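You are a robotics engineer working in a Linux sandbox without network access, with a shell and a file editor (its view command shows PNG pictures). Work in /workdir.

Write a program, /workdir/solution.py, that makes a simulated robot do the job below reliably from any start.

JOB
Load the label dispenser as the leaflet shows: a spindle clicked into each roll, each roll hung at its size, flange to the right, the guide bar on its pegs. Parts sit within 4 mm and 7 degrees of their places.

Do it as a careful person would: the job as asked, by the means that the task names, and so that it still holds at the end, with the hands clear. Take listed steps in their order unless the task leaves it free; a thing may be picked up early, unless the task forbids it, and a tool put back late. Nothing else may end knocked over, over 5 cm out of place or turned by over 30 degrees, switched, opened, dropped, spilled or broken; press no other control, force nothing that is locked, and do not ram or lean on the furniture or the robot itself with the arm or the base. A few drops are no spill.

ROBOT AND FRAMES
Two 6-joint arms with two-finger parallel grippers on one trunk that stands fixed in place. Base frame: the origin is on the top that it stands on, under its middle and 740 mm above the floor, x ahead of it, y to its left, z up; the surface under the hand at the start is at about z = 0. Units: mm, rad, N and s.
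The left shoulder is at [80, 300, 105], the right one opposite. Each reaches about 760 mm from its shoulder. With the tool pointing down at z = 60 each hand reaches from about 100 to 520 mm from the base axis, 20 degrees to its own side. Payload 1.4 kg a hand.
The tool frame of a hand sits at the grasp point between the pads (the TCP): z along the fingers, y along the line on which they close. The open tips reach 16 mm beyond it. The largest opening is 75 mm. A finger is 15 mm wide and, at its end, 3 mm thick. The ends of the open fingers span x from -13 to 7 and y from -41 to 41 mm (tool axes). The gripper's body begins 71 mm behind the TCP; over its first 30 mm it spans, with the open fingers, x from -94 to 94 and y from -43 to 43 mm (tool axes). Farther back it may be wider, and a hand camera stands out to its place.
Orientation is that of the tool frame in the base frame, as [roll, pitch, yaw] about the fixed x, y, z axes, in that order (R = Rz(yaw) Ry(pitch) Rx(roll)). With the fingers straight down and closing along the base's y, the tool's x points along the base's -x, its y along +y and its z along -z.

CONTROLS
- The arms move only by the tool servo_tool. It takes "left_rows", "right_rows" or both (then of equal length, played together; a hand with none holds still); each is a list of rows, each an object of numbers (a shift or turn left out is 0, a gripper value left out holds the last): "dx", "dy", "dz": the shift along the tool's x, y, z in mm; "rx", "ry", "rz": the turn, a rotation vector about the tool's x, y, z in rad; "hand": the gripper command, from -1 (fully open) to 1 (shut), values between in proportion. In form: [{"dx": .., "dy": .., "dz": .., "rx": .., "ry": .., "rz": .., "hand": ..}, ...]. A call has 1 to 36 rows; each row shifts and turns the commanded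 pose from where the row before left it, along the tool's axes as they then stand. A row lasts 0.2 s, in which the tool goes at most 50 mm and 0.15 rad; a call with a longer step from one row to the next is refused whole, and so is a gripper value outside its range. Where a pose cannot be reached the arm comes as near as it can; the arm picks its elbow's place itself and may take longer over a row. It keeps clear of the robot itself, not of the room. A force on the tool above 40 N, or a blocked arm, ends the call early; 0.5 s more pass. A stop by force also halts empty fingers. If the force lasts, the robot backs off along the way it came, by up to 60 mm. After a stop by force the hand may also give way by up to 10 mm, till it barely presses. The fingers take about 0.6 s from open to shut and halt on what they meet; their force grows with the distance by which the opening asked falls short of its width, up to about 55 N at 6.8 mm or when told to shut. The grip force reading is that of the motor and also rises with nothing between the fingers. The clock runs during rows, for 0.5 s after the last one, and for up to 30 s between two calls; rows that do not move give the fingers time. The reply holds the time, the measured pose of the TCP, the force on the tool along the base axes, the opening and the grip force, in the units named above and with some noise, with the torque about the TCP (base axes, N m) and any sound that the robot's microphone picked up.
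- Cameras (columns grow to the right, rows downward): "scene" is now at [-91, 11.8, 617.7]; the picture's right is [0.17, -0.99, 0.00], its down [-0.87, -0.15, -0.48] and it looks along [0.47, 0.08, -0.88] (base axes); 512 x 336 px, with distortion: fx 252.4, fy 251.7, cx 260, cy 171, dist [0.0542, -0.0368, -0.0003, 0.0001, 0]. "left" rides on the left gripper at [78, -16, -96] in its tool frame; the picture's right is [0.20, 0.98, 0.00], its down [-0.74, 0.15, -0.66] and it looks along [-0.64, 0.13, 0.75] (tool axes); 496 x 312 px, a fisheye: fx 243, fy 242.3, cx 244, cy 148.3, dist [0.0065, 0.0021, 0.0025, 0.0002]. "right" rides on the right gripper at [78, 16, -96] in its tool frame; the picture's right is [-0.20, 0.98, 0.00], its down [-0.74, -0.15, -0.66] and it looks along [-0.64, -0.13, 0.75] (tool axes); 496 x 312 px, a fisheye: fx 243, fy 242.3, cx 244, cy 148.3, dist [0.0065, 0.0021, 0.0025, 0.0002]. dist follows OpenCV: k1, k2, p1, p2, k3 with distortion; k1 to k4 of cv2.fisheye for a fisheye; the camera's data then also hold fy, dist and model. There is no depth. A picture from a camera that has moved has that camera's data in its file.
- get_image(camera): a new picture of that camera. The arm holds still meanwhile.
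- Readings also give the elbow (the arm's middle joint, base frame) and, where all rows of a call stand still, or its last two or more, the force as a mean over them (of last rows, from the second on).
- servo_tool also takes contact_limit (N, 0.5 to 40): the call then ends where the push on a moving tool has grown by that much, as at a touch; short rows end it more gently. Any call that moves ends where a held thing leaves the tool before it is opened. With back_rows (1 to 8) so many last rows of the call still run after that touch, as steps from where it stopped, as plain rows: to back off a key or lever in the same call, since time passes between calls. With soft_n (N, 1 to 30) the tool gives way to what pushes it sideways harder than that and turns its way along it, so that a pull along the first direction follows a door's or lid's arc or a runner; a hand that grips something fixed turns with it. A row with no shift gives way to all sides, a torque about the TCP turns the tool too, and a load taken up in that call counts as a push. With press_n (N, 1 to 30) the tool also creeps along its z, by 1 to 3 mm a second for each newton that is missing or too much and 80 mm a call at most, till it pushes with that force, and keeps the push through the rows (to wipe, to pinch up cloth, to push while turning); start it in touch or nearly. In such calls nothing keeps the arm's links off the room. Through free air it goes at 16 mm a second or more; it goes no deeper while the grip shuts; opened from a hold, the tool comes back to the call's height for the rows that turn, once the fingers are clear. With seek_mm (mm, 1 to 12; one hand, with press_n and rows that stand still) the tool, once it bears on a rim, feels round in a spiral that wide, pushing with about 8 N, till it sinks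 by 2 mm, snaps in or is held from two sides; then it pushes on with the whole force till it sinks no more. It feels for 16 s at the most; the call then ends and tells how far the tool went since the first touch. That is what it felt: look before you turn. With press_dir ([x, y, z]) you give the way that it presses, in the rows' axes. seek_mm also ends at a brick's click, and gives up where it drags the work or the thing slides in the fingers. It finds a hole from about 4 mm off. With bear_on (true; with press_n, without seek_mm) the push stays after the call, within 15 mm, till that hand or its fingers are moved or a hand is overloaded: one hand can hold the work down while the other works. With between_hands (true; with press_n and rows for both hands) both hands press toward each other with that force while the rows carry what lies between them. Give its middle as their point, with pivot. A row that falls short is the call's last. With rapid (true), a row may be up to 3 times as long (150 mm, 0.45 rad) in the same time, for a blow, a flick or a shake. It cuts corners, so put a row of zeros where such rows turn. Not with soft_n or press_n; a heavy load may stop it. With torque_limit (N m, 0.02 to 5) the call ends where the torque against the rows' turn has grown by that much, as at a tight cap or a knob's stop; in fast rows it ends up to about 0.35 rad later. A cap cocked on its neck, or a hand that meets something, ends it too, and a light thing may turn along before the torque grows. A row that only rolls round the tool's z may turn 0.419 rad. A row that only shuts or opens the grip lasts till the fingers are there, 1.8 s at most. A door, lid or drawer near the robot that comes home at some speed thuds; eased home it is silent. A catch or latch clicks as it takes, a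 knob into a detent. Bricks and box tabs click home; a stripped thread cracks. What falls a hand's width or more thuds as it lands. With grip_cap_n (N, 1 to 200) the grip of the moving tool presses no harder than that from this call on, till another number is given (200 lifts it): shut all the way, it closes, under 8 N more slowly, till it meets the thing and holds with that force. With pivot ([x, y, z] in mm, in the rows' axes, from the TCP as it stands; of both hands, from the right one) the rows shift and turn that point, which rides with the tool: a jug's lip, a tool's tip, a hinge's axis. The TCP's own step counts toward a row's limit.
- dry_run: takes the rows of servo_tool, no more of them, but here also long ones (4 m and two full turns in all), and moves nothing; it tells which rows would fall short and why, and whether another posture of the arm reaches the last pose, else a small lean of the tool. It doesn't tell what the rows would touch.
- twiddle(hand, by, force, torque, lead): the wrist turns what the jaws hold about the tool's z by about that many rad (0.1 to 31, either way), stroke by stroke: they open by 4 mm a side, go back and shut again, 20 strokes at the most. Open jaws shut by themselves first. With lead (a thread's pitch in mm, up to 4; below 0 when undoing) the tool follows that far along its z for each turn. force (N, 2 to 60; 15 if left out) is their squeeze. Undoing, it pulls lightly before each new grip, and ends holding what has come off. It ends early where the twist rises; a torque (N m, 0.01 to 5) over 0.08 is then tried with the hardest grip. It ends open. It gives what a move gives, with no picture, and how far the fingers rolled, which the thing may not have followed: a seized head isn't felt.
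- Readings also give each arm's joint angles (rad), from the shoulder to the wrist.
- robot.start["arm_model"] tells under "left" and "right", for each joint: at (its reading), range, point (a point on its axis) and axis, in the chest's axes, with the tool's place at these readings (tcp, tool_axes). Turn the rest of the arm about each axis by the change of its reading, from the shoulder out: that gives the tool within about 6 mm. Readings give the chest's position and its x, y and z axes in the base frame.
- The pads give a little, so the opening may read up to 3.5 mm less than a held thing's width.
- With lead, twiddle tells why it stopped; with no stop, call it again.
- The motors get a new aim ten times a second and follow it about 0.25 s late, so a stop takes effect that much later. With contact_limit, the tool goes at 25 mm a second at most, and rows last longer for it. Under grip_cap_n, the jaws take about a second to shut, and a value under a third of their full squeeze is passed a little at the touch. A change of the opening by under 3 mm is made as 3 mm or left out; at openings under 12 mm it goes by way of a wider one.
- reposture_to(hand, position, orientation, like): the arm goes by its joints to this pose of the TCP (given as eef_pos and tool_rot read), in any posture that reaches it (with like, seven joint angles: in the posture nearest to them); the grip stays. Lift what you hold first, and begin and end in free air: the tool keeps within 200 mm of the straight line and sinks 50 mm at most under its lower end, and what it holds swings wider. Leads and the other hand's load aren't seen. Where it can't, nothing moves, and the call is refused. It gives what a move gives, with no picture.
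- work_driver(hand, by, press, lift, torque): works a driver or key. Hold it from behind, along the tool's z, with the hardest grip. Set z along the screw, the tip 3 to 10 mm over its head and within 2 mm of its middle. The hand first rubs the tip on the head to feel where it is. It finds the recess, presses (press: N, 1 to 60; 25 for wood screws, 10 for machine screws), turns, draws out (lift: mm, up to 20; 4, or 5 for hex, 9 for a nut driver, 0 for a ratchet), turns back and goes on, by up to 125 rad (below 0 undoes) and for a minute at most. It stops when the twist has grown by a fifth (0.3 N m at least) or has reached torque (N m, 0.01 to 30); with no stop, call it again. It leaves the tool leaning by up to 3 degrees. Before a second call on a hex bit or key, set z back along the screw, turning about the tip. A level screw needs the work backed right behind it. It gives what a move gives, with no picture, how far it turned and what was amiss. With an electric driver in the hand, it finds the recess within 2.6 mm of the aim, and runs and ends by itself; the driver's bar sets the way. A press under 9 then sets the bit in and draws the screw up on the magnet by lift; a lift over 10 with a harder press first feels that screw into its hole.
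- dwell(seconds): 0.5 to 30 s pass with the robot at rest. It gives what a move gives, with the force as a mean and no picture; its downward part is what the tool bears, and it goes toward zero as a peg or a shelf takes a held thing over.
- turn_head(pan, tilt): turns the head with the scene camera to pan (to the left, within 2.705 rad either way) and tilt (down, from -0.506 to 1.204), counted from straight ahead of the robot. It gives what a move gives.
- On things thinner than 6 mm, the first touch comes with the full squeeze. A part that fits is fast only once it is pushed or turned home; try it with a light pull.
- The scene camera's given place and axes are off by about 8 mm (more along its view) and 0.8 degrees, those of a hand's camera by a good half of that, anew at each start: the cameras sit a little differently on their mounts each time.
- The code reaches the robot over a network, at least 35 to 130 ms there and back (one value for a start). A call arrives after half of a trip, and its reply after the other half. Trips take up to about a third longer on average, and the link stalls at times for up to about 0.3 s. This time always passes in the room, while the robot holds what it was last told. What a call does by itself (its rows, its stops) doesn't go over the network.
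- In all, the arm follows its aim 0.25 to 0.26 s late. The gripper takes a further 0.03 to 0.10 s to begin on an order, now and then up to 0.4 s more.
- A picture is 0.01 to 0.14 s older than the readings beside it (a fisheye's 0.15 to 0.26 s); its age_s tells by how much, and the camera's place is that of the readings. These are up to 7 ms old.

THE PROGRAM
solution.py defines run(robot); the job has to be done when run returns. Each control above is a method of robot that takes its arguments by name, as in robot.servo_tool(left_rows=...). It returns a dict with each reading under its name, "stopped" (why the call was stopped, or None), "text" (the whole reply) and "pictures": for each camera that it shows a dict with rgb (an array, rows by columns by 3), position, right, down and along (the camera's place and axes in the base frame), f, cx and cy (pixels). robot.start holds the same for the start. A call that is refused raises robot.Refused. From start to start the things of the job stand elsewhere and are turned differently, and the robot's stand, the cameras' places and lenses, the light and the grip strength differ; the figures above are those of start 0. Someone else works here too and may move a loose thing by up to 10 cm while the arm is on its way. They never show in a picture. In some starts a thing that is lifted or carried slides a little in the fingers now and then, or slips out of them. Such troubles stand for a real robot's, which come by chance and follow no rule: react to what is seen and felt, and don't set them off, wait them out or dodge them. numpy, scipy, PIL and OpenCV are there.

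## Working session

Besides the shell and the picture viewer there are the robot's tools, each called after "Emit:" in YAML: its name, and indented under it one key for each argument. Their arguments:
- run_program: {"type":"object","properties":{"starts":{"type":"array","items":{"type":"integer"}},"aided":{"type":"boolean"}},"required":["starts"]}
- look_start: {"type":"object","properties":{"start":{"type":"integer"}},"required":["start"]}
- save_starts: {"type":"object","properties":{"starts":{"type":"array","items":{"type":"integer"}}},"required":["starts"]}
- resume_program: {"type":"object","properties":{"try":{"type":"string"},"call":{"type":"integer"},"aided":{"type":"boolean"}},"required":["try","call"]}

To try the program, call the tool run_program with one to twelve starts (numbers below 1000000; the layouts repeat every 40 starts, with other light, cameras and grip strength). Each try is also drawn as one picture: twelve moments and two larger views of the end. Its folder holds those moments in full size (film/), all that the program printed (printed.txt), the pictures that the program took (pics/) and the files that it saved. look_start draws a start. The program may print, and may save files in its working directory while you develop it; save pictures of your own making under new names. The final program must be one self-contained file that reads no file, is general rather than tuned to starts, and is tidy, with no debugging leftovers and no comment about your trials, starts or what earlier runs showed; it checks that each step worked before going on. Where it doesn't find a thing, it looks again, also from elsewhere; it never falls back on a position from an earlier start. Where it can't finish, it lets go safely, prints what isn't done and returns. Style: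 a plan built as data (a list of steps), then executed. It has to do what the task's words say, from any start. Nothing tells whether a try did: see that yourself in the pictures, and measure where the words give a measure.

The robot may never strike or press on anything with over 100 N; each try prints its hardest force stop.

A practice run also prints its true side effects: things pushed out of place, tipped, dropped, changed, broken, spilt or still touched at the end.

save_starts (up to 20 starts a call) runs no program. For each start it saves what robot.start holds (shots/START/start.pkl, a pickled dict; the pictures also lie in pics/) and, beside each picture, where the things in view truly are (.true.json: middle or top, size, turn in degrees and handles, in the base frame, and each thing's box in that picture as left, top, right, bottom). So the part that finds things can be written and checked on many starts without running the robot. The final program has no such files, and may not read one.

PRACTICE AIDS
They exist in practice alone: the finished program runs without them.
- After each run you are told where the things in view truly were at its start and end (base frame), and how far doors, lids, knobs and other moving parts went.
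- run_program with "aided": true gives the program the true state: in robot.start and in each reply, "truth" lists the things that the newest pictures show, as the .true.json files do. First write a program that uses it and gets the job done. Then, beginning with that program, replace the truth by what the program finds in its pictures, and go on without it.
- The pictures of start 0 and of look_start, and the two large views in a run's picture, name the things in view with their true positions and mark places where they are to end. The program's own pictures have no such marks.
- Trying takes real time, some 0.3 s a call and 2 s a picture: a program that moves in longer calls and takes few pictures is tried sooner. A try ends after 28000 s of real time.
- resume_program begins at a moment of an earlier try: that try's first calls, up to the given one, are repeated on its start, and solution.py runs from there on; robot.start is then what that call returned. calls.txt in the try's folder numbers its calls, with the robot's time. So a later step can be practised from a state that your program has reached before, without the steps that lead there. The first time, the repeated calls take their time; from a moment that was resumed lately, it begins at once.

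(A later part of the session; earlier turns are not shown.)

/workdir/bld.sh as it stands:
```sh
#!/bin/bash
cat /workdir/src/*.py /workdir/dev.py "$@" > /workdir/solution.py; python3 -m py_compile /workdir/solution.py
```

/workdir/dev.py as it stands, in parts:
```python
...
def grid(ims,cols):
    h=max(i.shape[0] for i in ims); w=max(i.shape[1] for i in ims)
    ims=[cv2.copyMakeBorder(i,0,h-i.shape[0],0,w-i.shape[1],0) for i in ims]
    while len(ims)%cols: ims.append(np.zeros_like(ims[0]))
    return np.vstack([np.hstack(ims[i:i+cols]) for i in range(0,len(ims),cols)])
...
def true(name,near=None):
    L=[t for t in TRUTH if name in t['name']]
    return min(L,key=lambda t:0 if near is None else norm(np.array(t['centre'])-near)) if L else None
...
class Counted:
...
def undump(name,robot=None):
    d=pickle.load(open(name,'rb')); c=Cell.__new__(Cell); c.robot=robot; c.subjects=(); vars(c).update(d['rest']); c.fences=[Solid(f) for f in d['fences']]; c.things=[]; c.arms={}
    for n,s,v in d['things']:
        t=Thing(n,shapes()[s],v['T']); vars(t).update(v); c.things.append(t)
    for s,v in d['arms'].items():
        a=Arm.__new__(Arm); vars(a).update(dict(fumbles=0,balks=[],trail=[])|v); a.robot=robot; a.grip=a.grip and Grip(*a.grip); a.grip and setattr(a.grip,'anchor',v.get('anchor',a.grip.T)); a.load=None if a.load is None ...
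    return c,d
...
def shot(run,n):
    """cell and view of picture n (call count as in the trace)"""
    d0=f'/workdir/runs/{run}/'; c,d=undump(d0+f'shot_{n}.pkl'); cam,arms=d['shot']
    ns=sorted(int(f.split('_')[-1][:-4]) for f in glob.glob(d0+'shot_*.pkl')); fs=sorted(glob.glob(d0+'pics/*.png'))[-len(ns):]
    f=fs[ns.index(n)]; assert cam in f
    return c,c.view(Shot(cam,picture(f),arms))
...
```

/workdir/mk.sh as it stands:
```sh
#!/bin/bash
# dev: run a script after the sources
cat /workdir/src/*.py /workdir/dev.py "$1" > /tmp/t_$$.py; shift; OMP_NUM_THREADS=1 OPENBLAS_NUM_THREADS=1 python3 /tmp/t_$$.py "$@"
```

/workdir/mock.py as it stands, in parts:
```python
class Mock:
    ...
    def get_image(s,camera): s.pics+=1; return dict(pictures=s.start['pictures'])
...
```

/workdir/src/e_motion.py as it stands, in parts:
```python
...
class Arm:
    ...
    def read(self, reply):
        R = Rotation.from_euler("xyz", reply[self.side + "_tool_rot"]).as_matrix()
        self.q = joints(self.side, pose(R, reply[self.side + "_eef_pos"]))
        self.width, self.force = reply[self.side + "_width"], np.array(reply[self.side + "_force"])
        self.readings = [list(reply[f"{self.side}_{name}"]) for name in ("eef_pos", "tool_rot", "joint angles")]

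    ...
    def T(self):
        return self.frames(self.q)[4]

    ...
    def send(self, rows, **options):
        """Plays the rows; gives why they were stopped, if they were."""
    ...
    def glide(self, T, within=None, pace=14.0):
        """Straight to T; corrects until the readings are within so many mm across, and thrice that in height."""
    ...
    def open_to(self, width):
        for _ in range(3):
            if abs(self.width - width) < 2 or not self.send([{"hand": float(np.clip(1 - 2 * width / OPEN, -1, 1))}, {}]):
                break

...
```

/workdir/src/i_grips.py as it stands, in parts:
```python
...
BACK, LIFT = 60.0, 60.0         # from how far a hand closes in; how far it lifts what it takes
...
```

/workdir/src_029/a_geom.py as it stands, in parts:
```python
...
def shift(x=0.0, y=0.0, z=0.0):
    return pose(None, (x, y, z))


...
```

Emit:
run_program:
  starts: [24,25,26,27,28,29,30,31]
  aided: true

```text
start 24: the program ran to its end; ended at 946 s after 576 calls; force stops 1, the hardest at 40 N; side effects: none; picture: runs/035_start24/film.png
truly, at the start (base frame, mm): dispenser base middle [278.0, 69.0, 32.0], turned -90.0 degrees; label roll middle [289.0, 338.0, 23.0], turned -92.0 degrees; label roll middle [390.0, 223.0, 10.0], turned 56.0 degrees; label roll middle [217.0, 295.0, 28.0], turned 10.0 degrees; guide bar middle [139.0, 119.0, 6.0], turned 85.0 degrees; roll spindle middle [196.0, -142.0, 28.0], turned 91.0 degrees; roll spindle middle [205.0, -208.0, 15.0], turned -24.0 degrees; roll spindle middle [275.0, -241.0, 15.0], turned -79.0 degrees; cone holder middle [400.0, -322.0, 21.0], turned -90.0 degrees; cone holder middle [315.0, -322.0, 21.0], turned -90.0 degrees; loading block middle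 [297.0, 294.0, 9.0], turned -90.0 degrees; cone dish middle [399.0, -405.0, 6.0], turned -90.0 degrees; cone dish middle [307.0, -405.0, 6.0], turned -90.0 degrees; cone holder middle [230.0, -322.0, 21.0], turned -90.0 degrees; spindle block middle [276.0, -141.0, 9.0], turned -89.0 degrees; cone dish middle [215.0, -405.0, 6.0], turned -90.0 degrees
truly, at the end (base frame, mm): dispenser base middle [278.0, 69.0, 32.0], turned -90.0 degrees; label roll middle [289.0, 141.0, 52.0], turned 0.0 degrees; label roll middle [291.0, 72.0, 52.0], turned -180.0 degrees; label roll middle [291.0, -1.0, 52.0], turned -180.0 degrees; guide bar middle [250.0, 70.0, 21.0], turned 90.0 degrees; roll spindle middle [289.0, 139.0, 52.0], turned 0.0 degrees; roll spindle middle [291.0, 70.0, 52.0], turned 0.0 degrees; roll spindle middle [291.0, -3.0, 52.0], turned 0.0 degrees
lay roll L on the loading block: the black roll is not between the fingers
The dispenser is loaded.

start 25: the program ran to its end; ended at 838 s after 520 calls; force stops 0; side effects: none; picture: runs/035_start25/film.png
truly, at the start (base frame, mm): dispenser base middle [272.0, 62.0, 32.0], turned -89.0 degrees; label roll middle [305.0, 253.0, 28.0], turned -83.0 degrees; label roll middle [371.0, 323.0, 10.0], turned -175.0 degrees; label roll middle [204.0, 266.0, 28.0], turned 145.0 degrees; guide bar middle [174.0, 62.0, 6.0], turned -93.0 degrees; roll spindle middle [371.0, -219.0, 15.0], turned 53.0 degrees; roll spindle middle [286.0, -111.0, 28.0], turned 89.0 degrees; roll spindle middle [398.0, -26.0, 15.0], turned 22.0 degrees; cone holder middle [400.0, -322.0, 21.0], turned -90.0 degrees; cone holder middle [315.0, -322.0, 21.0], turned -90.0 degrees; loading block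 middle [305.0, 253.0, 9.0], turned -83.0 degrees; cone dish middle [399.0, -405.0, 6.0], turned -90.0 degrees; cone dish middle [307.0, -405.0, 6.0], turned -90.0 degrees; cone holder middle [230.0, -322.0, 21.0], turned -90.0 degrees; spindle block middle [286.0, -111.0, 9.0], turned -91.0 degrees; cone dish middle [215.0, -405.0, 6.0], turned -90.0 degrees
truly, at the end (base frame, mm): dispenser base middle [272.0, 62.0, 32.0], turned -89.0 degrees; label roll middle [283.0, 136.0, 52.0], turned 1.0 degrees; label roll middle [284.0, 65.0, 52.0], turned -179.0 degrees; label roll middle [286.0, -8.0, 52.0], turned 1.0 degrees; guide bar middle [245.0, 62.0, 21.0], turned -89.0 degrees; roll spindle middle [286.0, -10.0, 52.0], turned 1.0 degrees; roll spindle middle [284.0, 64.0, 52.0], turned 1.0 degrees; roll spindle middle [283.0, 135.0, 52.0], turned 1.0 degrees
The dispenser is loaded.

start 26: the program ran to its end; ended at 853 s after 526 calls; force stops 0; side effects: none; picture: runs/035_start26/film.png
truly, at the start (base frame, mm): dispenser base middle [318.0, -24.0, 32.0], turned -87.0 degrees; label roll middle [337.0, 239.0, 10.0], turned 61.0 degrees; label roll middle [444.0, 235.0, 10.0], turned 20.0 degrees; label roll middle [250.0, 236.0, 10.0], turned -121.0 degrees; guide bar middle [142.0, 35.0, 6.0], turned 84.0 degrees; roll spindle middle [166.0, -205.0, 28.0], turned 67.0 degrees; roll spindle middle [240.0, -237.0, 28.0], turned 67.0 degrees; roll spindle middle [313.0, -268.0, 28.0], turned 67.0 degrees; cone holder middle [400.0, -422.0, 21.0], turned -90.0 degrees; cone holder middle [315.0, -422.0, 21.0], turned -90.0 degrees; loading block middle [310.0, 155.0, 9.0], turned -90.0 degrees; spindle block middle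 [240.0, -237.0, 9.0], turned -113.0 degrees; cone holder middle [230.0, -422.0, 21.0], turned -90.0 degrees; cone dish middle [399.0, -505.0, 6.0], turned -90.0 degrees; cone dish middle [307.0, -505.0, 6.0], turned -90.0 degrees; label dispenser leaflet middle [560.0, -48.0, 133.0], turned -92.0 degrees
truly, at the end (base frame, mm): dispenser base middle [318.0, -24.0, 32.0], turned -87.0 degrees; label roll middle [326.0, 50.0, 52.0], turned 3.0 degrees; label roll middle [331.0, -24.0, 52.0], turned -178.0 degrees; label roll middle [333.0, -93.0, 52.0], turned -180.0 degrees; guide bar middle [290.0, -25.0, 21.0], turned 93.0 degrees; roll spindle middle [327.0, 48.0, 52.0], turned 3.0 degrees; roll spindle middle [331.0, -26.0, 52.0], turned -178.0 degrees; roll spindle middle [333.0, -95.0, 52.0], turned -177.0 degrees
The dispenser is loaded.

start 27: the program ran to its end; ended at 933 s after 553 calls; force stops 0; side effects: none; picture: runs/035_start27/film.png
truly, at the start (base frame, mm): dispenser base middle [324.0, -52.0, 32.0], turned -89.0 degrees; label roll middle [245.0, 127.0, 28.0], turned -88.0 degrees; label roll middle [370.0, 197.0, 10.0], turned -16.0 degrees; label roll middle [140.0, 184.0, 10.0], turned 177.0 degrees; guide bar middle [153.0, -49.0, 6.0], turned -99.0 degrees; roll spindle middle [169.0, -294.0, 28.0], turned 107.0 degrees; roll spindle middle [246.0, -271.0, 28.0], turned 107.0 degrees; roll spindle middle [438.0, -171.0, 15.0], turned 52.0 degrees; cone holder middle [400.0, -422.0, 21.0], turned -90.0 degrees; cone holder middle [315.0, -422.0, 21.0], turned -90.0 degrees; spindle block middle [246.0, -271.0, 9.0], turned -73.0 degrees; cone holder middle [230.0, -422.0, 21.0], turned -90.0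 degrees; cone dish middle [399.0, -505.0, 6.0], turned -90.0 degrees; loading block middle [245.0, 127.0, 9.0], turned -88.0 degrees; cone dish middle [307.0, -505.0, 6.0], turned -90.0 degrees; label dispenser leaflet middle [574.0, -50.0, 133.0], turned -90.0 degrees
truly, at the end (base frame, mm): dispenser base middle [324.0, -52.0, 32.0], turned -89.0 degrees; label roll middle [336.0, 21.0, 52.0], turned 1.0 degrees; label roll middle [337.0, -49.0, 52.0], turned 2.0 degrees; label roll middle [338.0, -123.0, 52.0], turned 0.0 degrees; guide bar middle [296.0, -52.0, 21.0], turned 91.0 degrees; roll spindle middle [338.0, -124.0, 52.0], turned 1.0 degrees; roll spindle middle [337.0, -51.0, 52.0], turned 1.0 degrees; roll spindle middle [336.0, 19.0, 52.0], turned 1.0 degrees
lay roll L on the loading block: the black roll is not where it was
The dispenser is loaded.

start 28: the program ran to its end; ended at 876 s after 543 calls; force stops 0; side effects: none; picture: runs/035_start28/film.png
truly, at the start (base frame, mm): dispenser base middle [358.0, -40.0, 32.0], turned -68.0 degrees; label roll middle [236.0, 193.0, 28.0], turned -99.0 degrees; label roll middle [340.0, 181.0, 28.0], turned 149.0 degrees; label roll middle [198.0, 56.0, 10.0], turned -33.0 degrees; guide bar middle [102.0, -88.0, 6.0], turned 88.0 degrees; roll spindle middle [305.0, -324.0, 15.0], turned 70.0 degrees; roll spindle middle [296.0, -243.0, 28.0], turned 84.0 degrees; roll spindle middle [429.0, -329.0, 15.0], turned -176.0 degrees; spindle block middle [296.0, -243.0, 9.0], turned -96.0 degrees; cone holder middle [400.0, -422.0, 21.0], turned -90.0 degrees; cone holder middle [315.0, -422.0, 21.0], turned -90.0 degrees; loading block middle [236.0, 193.0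, 9.0], turned -99.0 degrees; cone holder middle [230.0, -422.0, 21.0], turned -90.0 degrees; cone dish middle [399.0, -505.0, 6.0], turned -90.0 degrees; cone dish middle [307.0, -505.0, 6.0], turned -90.0 degrees; cone dish middle [215.0, -505.0, 6.0], turned -90.0 degrees
truly, at the end (base frame, mm): dispenser base middle [358.0, -40.0, 32.0], turned -68.0 degrees; label roll middle [342.0, 32.0, 52.0], turned -158.0 degrees; label roll middle [369.0, -34.0, 52.0], turned 22.0 degrees; label roll middle [396.0, -101.0, 52.0], turned -158.0 degrees; guide bar middle [332.0, -51.0, 21.0], turned -68.0 degrees; roll spindle middle [369.0, -35.0, 52.0], turned -158.0 degrees; roll spindle middle [343.0, 30.0, 52.0], turned 22.0 degrees; roll spindle middle [397.0, -103.0, 52.0], turned -158.0 degrees
The dispenser is loaded.

start 29: the program ran to its end; ended at 344 s after 155 calls; force stops 0; side effects: none; picture: runs/035_start29/film.png
truly, at the start (base frame, mm): dispenser base middle [295.0, 23.0, 32.0], turned -87.0 degrees; label roll middle [225.0, 258.0, 28.0], turned 90.0 degrees; label roll middle [366.0, 273.0, 24.0], turned -5.0 degrees; label roll middle [248.0, 354.0, 10.0], turned 18.0 degrees; guide bar middle [153.0, 30.0, 6.0], turned -87.0 degrees; roll spindle middle [180.0, -199.0, 28.0], turned 104.0 degrees; roll spindle middle [257.0, -179.0, 28.0], turned 104.0 degrees; roll spindle middle [424.0, -117.0, 15.0], turned 59.0 degrees; cone holder middle [400.0, -322.0, 21.0], turned -90.0 degrees; cone holder middle [315.0, -322.0, 21.0], turned -90.0 degrees; cone dish middle [399.0, -405.0, 6.0], turned -90.0 degrees; cone dish middle [307.0, -405.0, 6.0], turned -90.0 degrees; loading block middle [244.0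, 252.0, 9.0], turned -80.0 degrees; cone holder middle [230.0, -322.0, 21.0], turned -90.0 degrees; spindle block middle [257.0, -179.0, 9.0], turned -76.0 degrees; cone dish middle [215.0, -405.0, 6.0], turned -90.0 degrees
truly, at the end (base frame, mm): dispenser base middle [295.0, 23.0, 32.0], turned -87.0 degrees; label roll middle [671.0, 439.0, 10.0], turned -7.0 degrees; label roll middle [407.0, 320.0, 10.0], turned -88.0 degrees; label roll middle [248.0, 354.0, 10.0], turned 18.0 degrees; guide bar middle [153.0, 30.0, 6.0], turned -87.0 degrees; roll spindle middle [180.0, -199.0, 28.0], turned 104.0 degrees; roll spindle middle [257.0, -179.0, 28.0], turned 104.0 degrees; roll spindle middle [424.0, -117.0, 15.0], turned 59.0 degrees
lay roll M on the loading block: the white roll is not where it was
lay roll M on the loading block: the white roll is not where it was
lay roll M on the loading block: the white roll is not where it was
lay roll M on the loading block: the white roll is not where it was
lay roll M on the loading block: the white roll is not where it was
lay roll M on the loading block: the white roll is not where it was
Not done: lay roll M on the loading block; stand a spindle in roll M; click the spindle into roll M; hang roll M at its size; lay roll L on the loading block; stand a spindle in roll L; click the spindle into roll L; hang roll L at its size; lay roll XL on the loading block; stand a spindle in roll XL; click the spindle into roll XL; hang roll XL at its size; put the guide bar on its pegs; check the work, with the hands clear

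start 30: the program ran to its end; ended at 913 s after 560 calls; force stops 0; side effects: none; picture: runs/035_start30/film.png
truly, at the start (base frame, mm): dispenser base middle [283.0, 31.0, 32.0], turned -85.0 degrees; label roll middle [343.0, 205.0, 24.0], turned 87.0 degrees; label roll middle [404.0, 310.0, 19.0], turned -60.0 degrees; label roll middle [292.0, 352.0, 10.0], turned -61.0 degrees; guide bar middle [162.0, 30.0, 6.0], turned -84.0 degrees; roll spindle middle [99.0, -144.0, 28.0], turned 81.0 degrees; roll spindle middle [178.0, -156.0, 28.0], turned 81.0 degrees; roll spindle middle [404.0, -26.0, 15.0], turned 147.0 degrees; cone holder middle [400.0, -322.0, 21.0], turned -90.0 degrees; cone holder middle [315.0, -322.0, 21.0], turned -90.0 degrees; loading block middle [305.0, 247.0, 9.0], turned -89.0 degrees; cone dish middle [399.0, -405.0, 6.0], turned -90.0 degrees; cone dish middle [307.0, -405.0, 6.0], turned -90.0 degrees; cone holder middle [230.0, -322.0, 21.0], turned -90.0 degrees; cone dish middle [215.0, -405.0, 6.0], turned -90.0 degrees; thread stand leaflet middle [584.0, -500.0, 133.0], turned -90.0 degrees
truly, at the end (base frame, mm): dispenser base middle [283.0, 31.0, 32.0], turned -85.0 degrees; label roll middle [288.0, 105.0, 52.0], turned -175.0 degrees; label roll middle [295.0, 34.0, 52.0], turned 5.0 degrees; label roll middle [301.0, -37.0, 52.0], turned -175.0 degrees; guide bar middle [256.0, 28.0, 21.0], turned -85.0 degrees; roll spindle middle [301.0, -39.0, 52.0], turned 5.0 degrees; roll spindle middle [295.0, 33.0, 52.0], turned 5.0 degrees; roll spindle middle [288.0, 104.0, 52.0], turned -175.0 degrees
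The dispenser is loaded.

start 31: the program ran to its end; ended at 925 s after 562 calls; force stops 0; side effects: none; picture: runs/035_start31/film.png
truly, at the start (base frame, mm): dispenser base middle [284.0, -31.0, 32.0], turned -93.0 degrees; label roll middle [311.0, 246.0, 10.0], turned -77.0 degrees; label roll middle [454.0, 229.0, 10.0], turned 71.0 degrees; label roll middle [201.0, 206.0, 19.0], turned -62.0 degrees; guide bar middle [178.0, -67.0, 6.0], turned -91.0 degrees; roll spindle middle [174.0, -248.0, 28.0], turned 61.0 degrees; roll spindle middle [244.0, -288.0, 28.0], turned 61.0 degrees; roll spindle middle [420.0, -200.0, 15.0], turned 2.0 degrees; cone holder middle [400.0, -422.0, 21.0], turned -90.0 degrees; cone holder middle [315.0, -422.0, 21.0], turned -90.0 degrees; spindle block middle [244.0, -288.0, 9.0], turned -119.0 degrees; loading block middle [305.0, 150.0, 9.0], turned -88.0 degrees; cone holder middle [230.0, -422.0, 21.0], turned -90.0 degrees; cone dish middle [399.0, -505.0, 6.0], turned -90.0 degrees; cone dish middle [307.0, -505.0, 6.0], turned -90.0 degrees; label dispenser leaflet middle [581.0, -66.0, 133.0], turned -91.0 degrees
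truly, at the end (base frame, mm): dispenser base middle [284.0, -31.0, 32.0], turned -93.0 degrees; label roll middle [300.0, 42.0, 52.0], turned -3.0 degrees; label roll middle [296.0, -29.0, 52.0], turned -3.0 degrees; label roll middle [294.0, -102.0, 52.0], turned 177.0 degrees; guide bar middle [257.0, -30.0, 21.0], turned -92.0 degrees; roll spindle middle [296.0, -31.0, 52.0], turned 177.0 degrees; roll spindle middle [294.0, -104.0, 52.0], turned -3.0 degrees; roll spindle middle [300.0, 41.0, 52.0], turned 177.0 degrees
The dispenser is loaded.
```

```bash
cd /workdir && grep -v "^\[.*\] \(left\|right\|scene\) " runs/035_start29/trace.txt | cut -c1-170 | sed -n 4,75p
```

```text
[142s c57 p57] [1.43 2.36 1.79 2.61 1.81 1.59 3.27 2.09 1.41 6.35 1.62 2.78 1.63 3.92 2.74 1.18 1.49]
[149s c61 p61]   sight white roll 0.86 [223.33 259.1   28.03] 0 err [-1.7  1.1  0. ] t0
[149s c61 p61]   sight black roll 0.69 [366.37 274.64  24.2 ] 49 err [0.4 1.6 0.2] t35
[149s c61 p61]   sight blue roll 0.75 [244.75 355.19   9.95] 0 err [-3.3  1.2 -0. ] t0
[149s c61 p61]   sight spindle 0.74 [ 181.92 -200.11   27.99] 0 err [ 1.9 -1.1 -0. ] t0
[149s c61 p61]   sight spindle 0.7 [ 417.84 -110.87   14.64] 67 err [-6.2  6.1 -0.4] t67
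[149s c61 p61]   sight spindle 0.64 [ 258.47 -178.84   27.99] 0 err [ 1.5  0.2 -0. ] t0
[149s c61 p61] == lay roll M on the loading block
[166s c64 p64]   sight loading block 0.86 [243.7  252.57   0.35] 0 err [-0.3  0.6  0.3] t0
[166s c64 p64]   sight white roll 0.82 [225.3  259.65  28.13] 0 err [0.3 1.7 0.1] t0
[166s c64 p64]   sight black roll 0.73 [367.89 275.87  20.25] 34 err [ 1.9  2.9 -3.7] t35
[166s c64 p64]   sight blue roll 0.82 [247.53 355.24  10.1 ] 0 err [-0.5  1.2  0.1] t0
[166s c64 p64] == lay roll M on the loading block
[166s c64 p64] white roll take L w56z3t0 tilt0 c1.5
[174s c68 p68]   sight loading block 0.88 [243.91 253.97  -0.16] 0 err [-0.1  2.  -0.2] t0
[174s c68 p68]   sight white roll 0.86 [224.94 260.62  27.64] 1 err [-0.1  2.6 -0.4] t0
[180s c73 p68]   shut left 54.0
[185s c77 p77]   in hand 0.82 [ 1.4   0.67 -1.03 -0.43  0.02  0.  ] err [-1.   2.6 -0.4] t0
[185s c77 p77] == lay roll M on the loading block
[185s c77 p77] white roll put L w56z2t-0 tilt0 c1.0
[188s c80 p80]   in hand 0.82 [ 1.58  0.62 -1.41 -0.48 -0.31 -0.  ] err [-1.   1.9 -0.2] t0
[188s c80 p80]   sight loading block 0.92 [242.26 253.73   0.3 ] 0 err [-1.7  1.7  0.3] t0
[196s c87 p80]       glide [[-0.2, 1.1, -0.7], [1.8, -0.1, 1.5], [-1.4, 0.4, 0.4], [-0.6, -0.1, -1.3], [0.5, 0.8, -0.0], [0.0, 0.3, 0.7]]
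[198s c88 p80]    lower [-0.2  -0.21  0.22] [-0.1 -0.4  2.3]
[198s c88 p80]    peck [0. 0. 0.] 0.22
[202s c92 p92]   sight loading block 0.51 [240.3  253.79   0.53] 0 err [-3.7  1.8  0.5] t0
[202s c92 p92]   sight white roll 0.28 [238.89 254.52  26.84] 1 err [ -5.1   6.5 -61.2] t1
[202s c92 p92] == lay roll M on the loading block
[206s c95 p95]   sight loading block 0.45 [246.34 254.51   0.5 ] 0 err [2.3 2.5 0.5] t0
[206s c95 p95]   sight white roll 0.14 [237.92 259.99  28.01] 0 err [-36.1  11.  -83. ] t10
[206s c95 p95] TROUBLE the white roll is not where it was
[215s c101 p101]   sight guide bar 0.77 [152.84  29.47   6.14] 0 err [-0.2 -0.5  0.1] t0
[215s c101 p101]   sight black roll 0.75 [370.22 276.86  19.75] 49 err [ 4.2  3.9 -4.2] t35
[215s c101 p101]   sight blue roll 0.79 [245.22 355.69   8.98] 0 err [-2.8  1.7 -1. ] t0
[215s c101 p101]   sight spindle 0.73 [ 181.98 -200.19   27.98] 0 err [ 2.  -1.2 -0. ] t0
[215s c101 p101]   sight spindle 0.68 [ 419.56 -111.15   14.65] 67 err [-4.4  5.8 -0.4] t67
[215s c101 p101]   sight spindle 0.63 [ 258.6  -178.73   27.98] 0 err [ 1.6  0.3 -0. ] t0
[215s c101 p101]   sight white roll 0.81 [614.83 526.73  29.37] 49 err [248.8 253.7   5.4] t35
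[215s c101 p101]   sight spindle 0.73 [ 181.99 -200.18   27.98] 0 err [ 2.  -1.2 -0. ] t0
[215s c101 p101]   sight spindle 0.68 [ 424.98 -114.6    14.58] 67 err [ 1.   2.4 -0.4] t67
[215s c101 p101]   sight spindle 0.63 [ 258.6  -178.72   27.99] 0 err [ 1.6  0.3 -0. ] t0
[215s c101 p101] == lay roll M on the loading block
[228s c102 p101]     TEXT None ['heard: thud, thud']
[229s c104 p104]   sight white roll 0.79 [614.9  541.16  26.8 ] 41 err [-56.1 102.2  16.8] t180
[229s c104 p104] TROUBLE the white roll is not where it was
[237s c110 p110]   sight guide bar 0.76 [152.82  29.46   6.14] 0 err [-0.2 -0.5  0.1] t0
[237s c110 p110]   sight black roll 0.51 [382.6  294.95  18.64] 48 err [-24.4 -25.1   8.6] t180
[237s c110 p110]   sight blue roll 0.79 [245.24 355.68   8.97] 0 err [-2.8  1.7 -1. ] t0
[237s c110 p110]   sight spindle 0.74 [ 181.93 -200.23   27.99] 0 err [ 1.9 -1.2 -0. ] t0
[237s c110 p110]   sight spindle 0.69 [ 420.29 -113.35   14.64] 67 err [-3.7  3.7 -0.4] t67
[237s c110 p110]   sight spindle 0.65 [ 258.49 -178.8    27.99] 0 err [ 1.5  0.2 -0. ] t0
[237s c110 p110]   sight white roll 0.79 [ 213.47 -398.52   25.9 ] 51 err [-193.5 -718.5   15.9] t180
[237s c110 p110]   sight spindle 0.74 [ 181.93 -200.23   27.99] 0 err [ 1.9 -1.2 -0. ] t0
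[237s c110 p110]   sight spindle 0.67 [ 418.64 -111.24   14.64] 67 err [-5.4  5.8 -0.4] t67
[237s c110 p110]   sight spindle 0.64 [ 258.51 -178.79   27.98] 0 err [ 1.5  0.2 -0. ] t0
[237s c110 p110] == lay roll M on the loading block
[251s c113 p113]   sight white roll 0.51 [ 215.62 -405.79   16.63] 46 err [-191.4 -725.8    6.6] t180
[251s c113 p113] == lay roll M on the loading block
[256s c116 p116]   sight white roll 0.45 [ 212.57 -404.39   15.97] 32 err [-194.4 -724.4    6. ] t180
[256s c116 p116] == lay roll M on the loading block
[262s c119 p119]   sight white roll 0.25 [ 201.85 -392.81   25.98] 81 err [-205.1 -712.8   16. ] t180
[262s c119 p119] TROUBLE the white roll is not where it was
[271s c125 p125]   sight guide bar 0.76 [152.83  29.31   6.16] 0 err [-0.2 -0.7  0.2] t0
[271s c125 p125]   sight black roll 0.66 [402.62 321.25   8.22] 10 err [-4.4  1.3 -1.8] t180
[271s c125 p125]   sight blue roll 0.79 [245.35 355.74   9.05] 0 err [-2.6  1.7 -1. ] t0
[271s c125 p125]   sight spindle 0.74 [ 182.01 -200.19   27.98] 0 err [ 2.  -1.2 -0. ] t0
[271s c125 p125]   sight spindle 0.68 [ 420.01 -112.52   14.65] 67 err [-4.   4.5 -0.3] t67
[271s c125 p125]   sight spindle 0.63 [ 258.51 -178.78   27.98] 0 err [ 1.5  0.2 -0. ] t0
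[271s c125 p125]   sight white roll 0.76 [615.39 526.53  29.6 ] 49 err [-55.6  87.5  19.6] t180
[271s c125 p125]   sight spindle 0.74 [ 182.01 -200.19   27.98] 0 err [ 2.  -1.2 -0. ] t0
[271s c125 p125]   sight spindle 0.68 [ 424.78 -114.38   14.6 ] 67 err [ 0.8  2.6 -0.4] t67
[271s c125 p125]   sight spindle 0.63 [ 258.5  -178.81   27.98] 0 err [ 1.5  0.2 -0. ] t0
```

View /workdir/runs/035_start29/film.png

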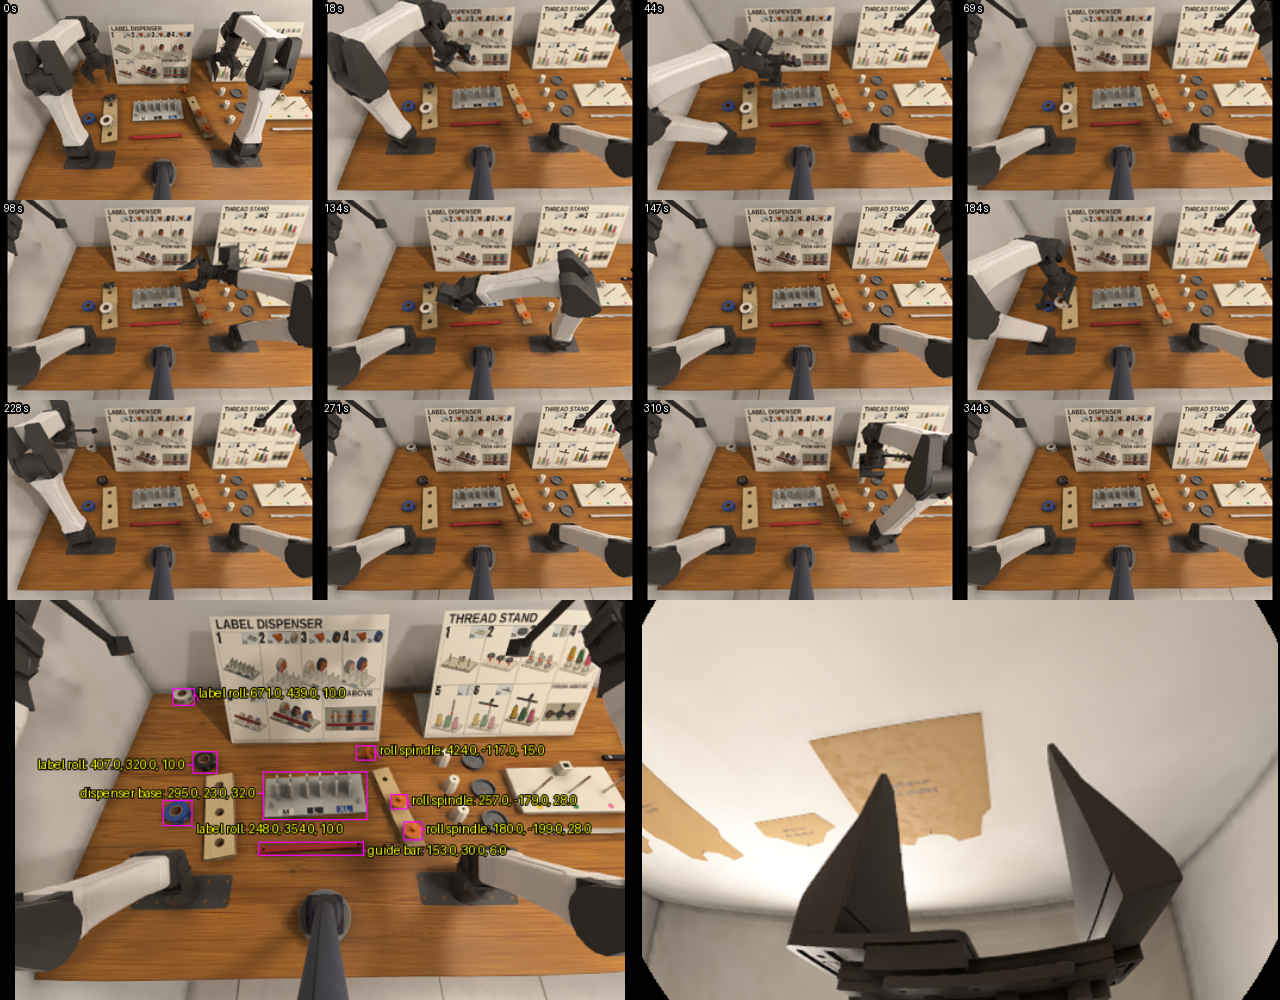

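```bash
cd /workdir && sed -n 86,103p runs/035_start29/calls.txt | cut -c1-260; cat > t.py <<'EOF'
ims=[]
for n in (80,92,95,104):
    c,v=shot('035_start29',n); print(n,c.arms['left'].width)
    ims.append(cv2.resize(np.clip(v.rgb,0,255).astype(np.uint8)[...,::-1],None,fx=1.4,fy=1.4))
cv2.imwrite('v/a.png',grid(ims,2))
EOF
./mk.sh t.py
```

```text
86 195.4 s servo_tool
87 196.4 s servo_tool
88 197.9 s servo_tool
89 198.9 s servo_tool
90 201.1 s servo_tool
91 202.3 s dwell
92 202.3 s get_image
93 204.8 s servo_tool
94 206.0 s dwell
95 206.0 s get_image
96 207.9 s dwell
97 208.7 s reposture_to
98 209.5 s reposture_to
99 213.5 s servo_tool
100 214.6 s dwell
101 214.7 s get_image
102 227.5 s servo_tool
103 228.7 s dwell
80 53.9
92 62.9
95 62.9
104 62.9
```

View /workdir/v/a.png

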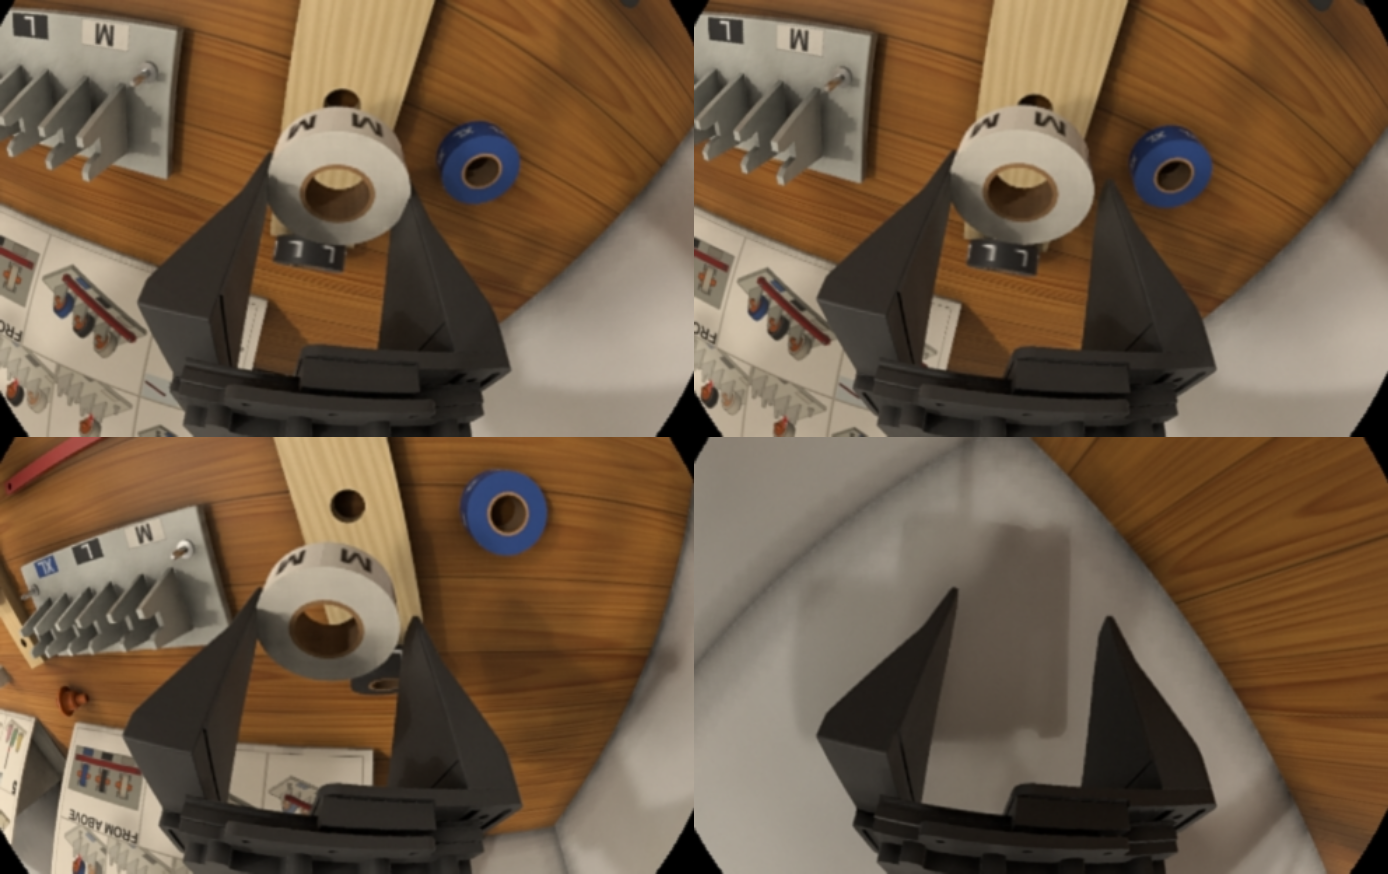

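```bash
cd /workdir && cat > e2.py <<'EOF'
def run(robot):
    global LOG
    LOG=open('trace.txt','w')
    r=Counted(robot); c,d=undump('/workdir/runs/035_start29/shot_92.pkl',r)
    for a in c.arms.values(): a.read(robot.start)
    arm=c.arms['left']
    def tell(w):
        r.get_image(camera='left'); t=true('label roll',arm.T[:3,3]); print(w,arm.width,arm.T[:3,3],t['centre'],t['tilt'],arm.force)
    tell('start')
    T0=arm.T@shift(0,0,BACK)
    arm.glide(T0,1.1); tell('down')
    arm.glide(T0@shift(0,0,-20)); tell('up')
    arm.glide(T0,1.1); arm.open_to(75); tell('down wide')
    arm.glide(T0@shift(0,0,-20)); tell('up')
    arm.glide(T0,1.1); arm.send([{'hand':1},{}]); tell('shut'); arm.open_to(63); tell('open')
    arm.glide(T0@shift(0,0,-20)); tell('up')
    arm.glide(T0,1.1); arm.send([{'hand':1},{}]); tell('shut'); arm.open_to(63); tell('open')
    arm.glide(T0@shift(0,0,-20)); tell('up')
EOF
./bld.sh e2.py
```

```text
(no output)
```

Emit:
resume_program:
  try: "035_start29"
  call: 92
  aided: true

```text
start 29: the program ran to its end; ended at 223 s after 24 calls; force stops 0; side effects: none; picture: runs/036_start29/film.png
truly, at the start (base frame, mm): dispenser base middle [295.0, 23.0, 32.0], turned -87.0 degrees; label roll middle [225.0, 258.0, 28.0], turned 90.0 degrees; label roll middle [366.0, 273.0, 24.0], turned -5.0 degrees; label roll middle [248.0, 354.0, 10.0], turned 18.0 degrees; guide bar middle [153.0, 30.0, 6.0], turned -87.0 degrees; roll spindle middle [180.0, -199.0, 28.0], turned 104.0 degrees; roll spindle middle [257.0, -179.0, 28.0], turned 104.0 degrees; roll spindle middle [424.0, -117.0, 15.0], turned 59.0 degrees; cone holder middle [400.0, -322.0, 21.0], turned -90.0 degrees; cone holder middle [315.0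, -322.0, 21.0], turned -90.0 degrees; cone dish middle [399.0, -405.0, 6.0], turned -90.0 degrees; cone dish middle [307.0, -405.0, 6.0], turned -90.0 degrees; loading block middle [244.0, 252.0, 9.0], turned -80.0 degrees; cone holder middle [230.0, -322.0, 21.0], turned -90.0 degrees; spindle block middle [257.0, -179.0, 9.0], turned -76.0 degrees; cone dish middle [215.0, -405.0, 6.0], turned -90.0 degrees
truly, at the end (base frame, mm): dispenser base middle [295.0, 23.0, 32.0], turned -87.0 degrees; label roll middle [243.0, 247.0, 46.0], turned 115.0 degrees; label roll middle [366.0, 273.0, 24.0], turned -5.0 degrees; label roll middle [248.0, 354.0, 10.0], turned 18.0 degrees; guide bar middle [153.0, 30.0, 6.0], turned -87.0 degrees; roll spindle middle [180.0, -199.0, 28.0], turned 104.0 degrees; roll spindle middle [257.0, -179.0, 28.0], turned 104.0 degrees; roll spindle middle [424.0, -117.0, 15.0], turned 59.0 degrees; loading block middle [244.0, 252.0, 9.0], turned -80.0 degrees; label dispenser leaflet middle [574.0, 50.0, 133.0], turned -90.0 degrees; spindle block middle [257.0, -179.0, 9.0], turned -76.0 degrees
start 62.9 [242.92 253.82  98.22] [244.0, 248.0, 88.0] 1 [-0.1 -0.8 -1.9]
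down 62.9 [242.66 252.39  38.92] [244.0, 247.0, 29.0] 1 [0.5 1.5 1.7]
up 62.9 [242.72 253.86  57.26] [244.0, 247.0, 47.0] 2 [-0.7 -0.3 -3.8]
down wide 74.9 [242.85 252.69  38.81] [245.0, 241.0, 29.0] 1 [0.9 0.7 1.7]
up 74.9 [242.12 253.26  56.75] [244.0, 241.0, 47.0] 2 [-0.3 -0.9 -2.6]
shut 54.2 [242.72 252.09  38.8 ] [243.0, 250.0, 29.0] 1 [ 0.3 -0.3  3.8]
open 63.1 [242.72 251.99  38.8 ] [244.0, 246.0, 28.0] 1 [0.7 0.7 2.8]
up 63.1 [243.   253.05  57.15] [244.0, 246.0, 46.0] 1 [-0.2 -0.4 -3.7]
shut 54.0 [243.37 253.    38.9 ] [244.0, 250.0, 28.0] 1 [-0.2  0.3  3.6]
open 63.0 [243.28 253.7   38.9 ] [244.0, 247.0, 28.0] 1 [-0.3  0.9  3.8]
up 63.0 [242.01 253.16  56.75] [243.0, 247.0, 46.0] 1 [ 1.   0.3 -2.6]
```

```bash
cd /workdir && cat > e2.py <<'EOF'
def run(robot):
    global LOG
    LOG=open('trace.txt','w')
    r=Counted(robot); c,d=undump('/workdir/runs/035_start29/shot_92.pkl',r)
    for a in c.arms.values(): a.read(robot.start)
    arm=c.arms['left']
    def tell(w):
        r.get_image(camera='left'); t=true('label roll',arm.T[:3,3]); print(w,arm.width,arm.T[:3,3],t['centre'],t['tilt'],arm.force)
    T0=arm.T@shift(0,0,BACK)
    arm.glide(T0@shift(0,0,-10)); r.dwell(seconds=30); tell('waited')
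    arm.glide(T0,1.1); tell('down')
    for d in (4,8,12):
        arm.glide(T0@shift(0,0,d),pace=4); tell(f'pushed {d}')
        arm.glide(T0@shift(0,0,-20)); tell('up')
EOF
./bld.sh e2.py
```

```text
(no output)
```

Emit:
resume_program:
  try: "035_start29"
  call: 92
  aided: true

```text
start 29: the program ran to its end; ended at 253 s after 17 calls; force stops 0; side effects: none; picture: runs/037_start29/film.png
truly, at the start (base frame, mm): dispenser base middle [295.0, 23.0, 32.0], turned -87.0 degrees; label roll middle [225.0, 258.0, 28.0], turned 90.0 degrees; label roll middle [366.0, 273.0, 24.0], turned -5.0 degrees; label roll middle [248.0, 354.0, 10.0], turned 18.0 degrees; guide bar middle [153.0, 30.0, 6.0], turned -87.0 degrees; roll spindle middle [180.0, -199.0, 28.0], turned 104.0 degrees; roll spindle middle [257.0, -179.0, 28.0], turned 104.0 degrees; roll spindle middle [424.0, -117.0, 15.0], turned 59.0 degrees; cone holder middle [400.0, -322.0, 21.0], turned -90.0 degrees; cone holder middle [315.0, -322.0, 21.0], turned -90.0 degrees; cone dish middle [399.0, -405.0, 6.0], turned -90.0 degrees; cone dish middle [307.0, -405.0, 6.0], turned -90.0 degrees; loading block middle [244.0, 252.0, 9.0], turned -80.0 degrees; cone holder middle [230.0, -322.0, 21.0], turned -90.0 degrees; spindle block middle [257.0, -179.0, 9.0], turned -76.0 degrees; cone dish middle [215.0, -405.0, 6.0], turned -90.0 degrees
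truly, at the end (base frame, mm): dispenser base middle [295.0, 23.0, 32.0], turned -87.0 degrees; label roll middle [241.0, 247.0, 28.0], turned 112.0 degrees; label roll middle [366.0, 273.0, 24.0], turned -5.0 degrees; label roll middle [248.0, 354.0, 10.0], turned 18.0 degrees; guide bar middle [153.0, 30.0, 6.0], turned -87.0 degrees; roll spindle middle [180.0, -199.0, 28.0], turned 104.0 degrees; roll spindle middle [257.0, -179.0, 28.0], turned 104.0 degrees; roll spindle middle [424.0, -117.0, 15.0], turned 59.0 degrees; loading block middle [244.0, 252.0, 9.0], turned -80.0 degrees; label dispenser leaflet middle [574.0, 50.0, 133.0], turned -90.0 degrees; spindle block middle [257.0, -179.0, 9.0], turned -76.0 degrees
waited 62.9 [242.96 252.66  49.06] [242.0, 247.0, 37.0] 1 [-0.2  0.6  1.5]
down 62.9 [243.15 252.6   38.88] [244.0, 247.0, 28.0] 1 [-0.2 -0.5  2.7]
pushed 4 62.9 [243.06 252.31  38.16] [244.0, 246.0, 29.0] 2 [ 3.4 -0.4  4.9]
up 62.9 [242.51 253.35  57.66] [242.0, 247.0, 28.0] 0 [-1.  -1.1 -1.5]
pushed 8 62.9 [244.51 252.45  34.75] [242.0, 247.0, 28.0] 0 [2.1 0.9 6.4]
up 62.9 [242.52 253.15  57.57] [241.0, 247.0, 28.0] 0 [-1.1 -0.7 -2.6]
pushed 12 62.9 [244.42 252.65  34.66] [241.0, 247.0, 28.0] 0 [ 1.  -0.5 10.3]
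up 62.9 [241.93 253.34  58.03] [241.0, 247.0, 28.0] 0 [-0.4 -0.8 -1.9]
```

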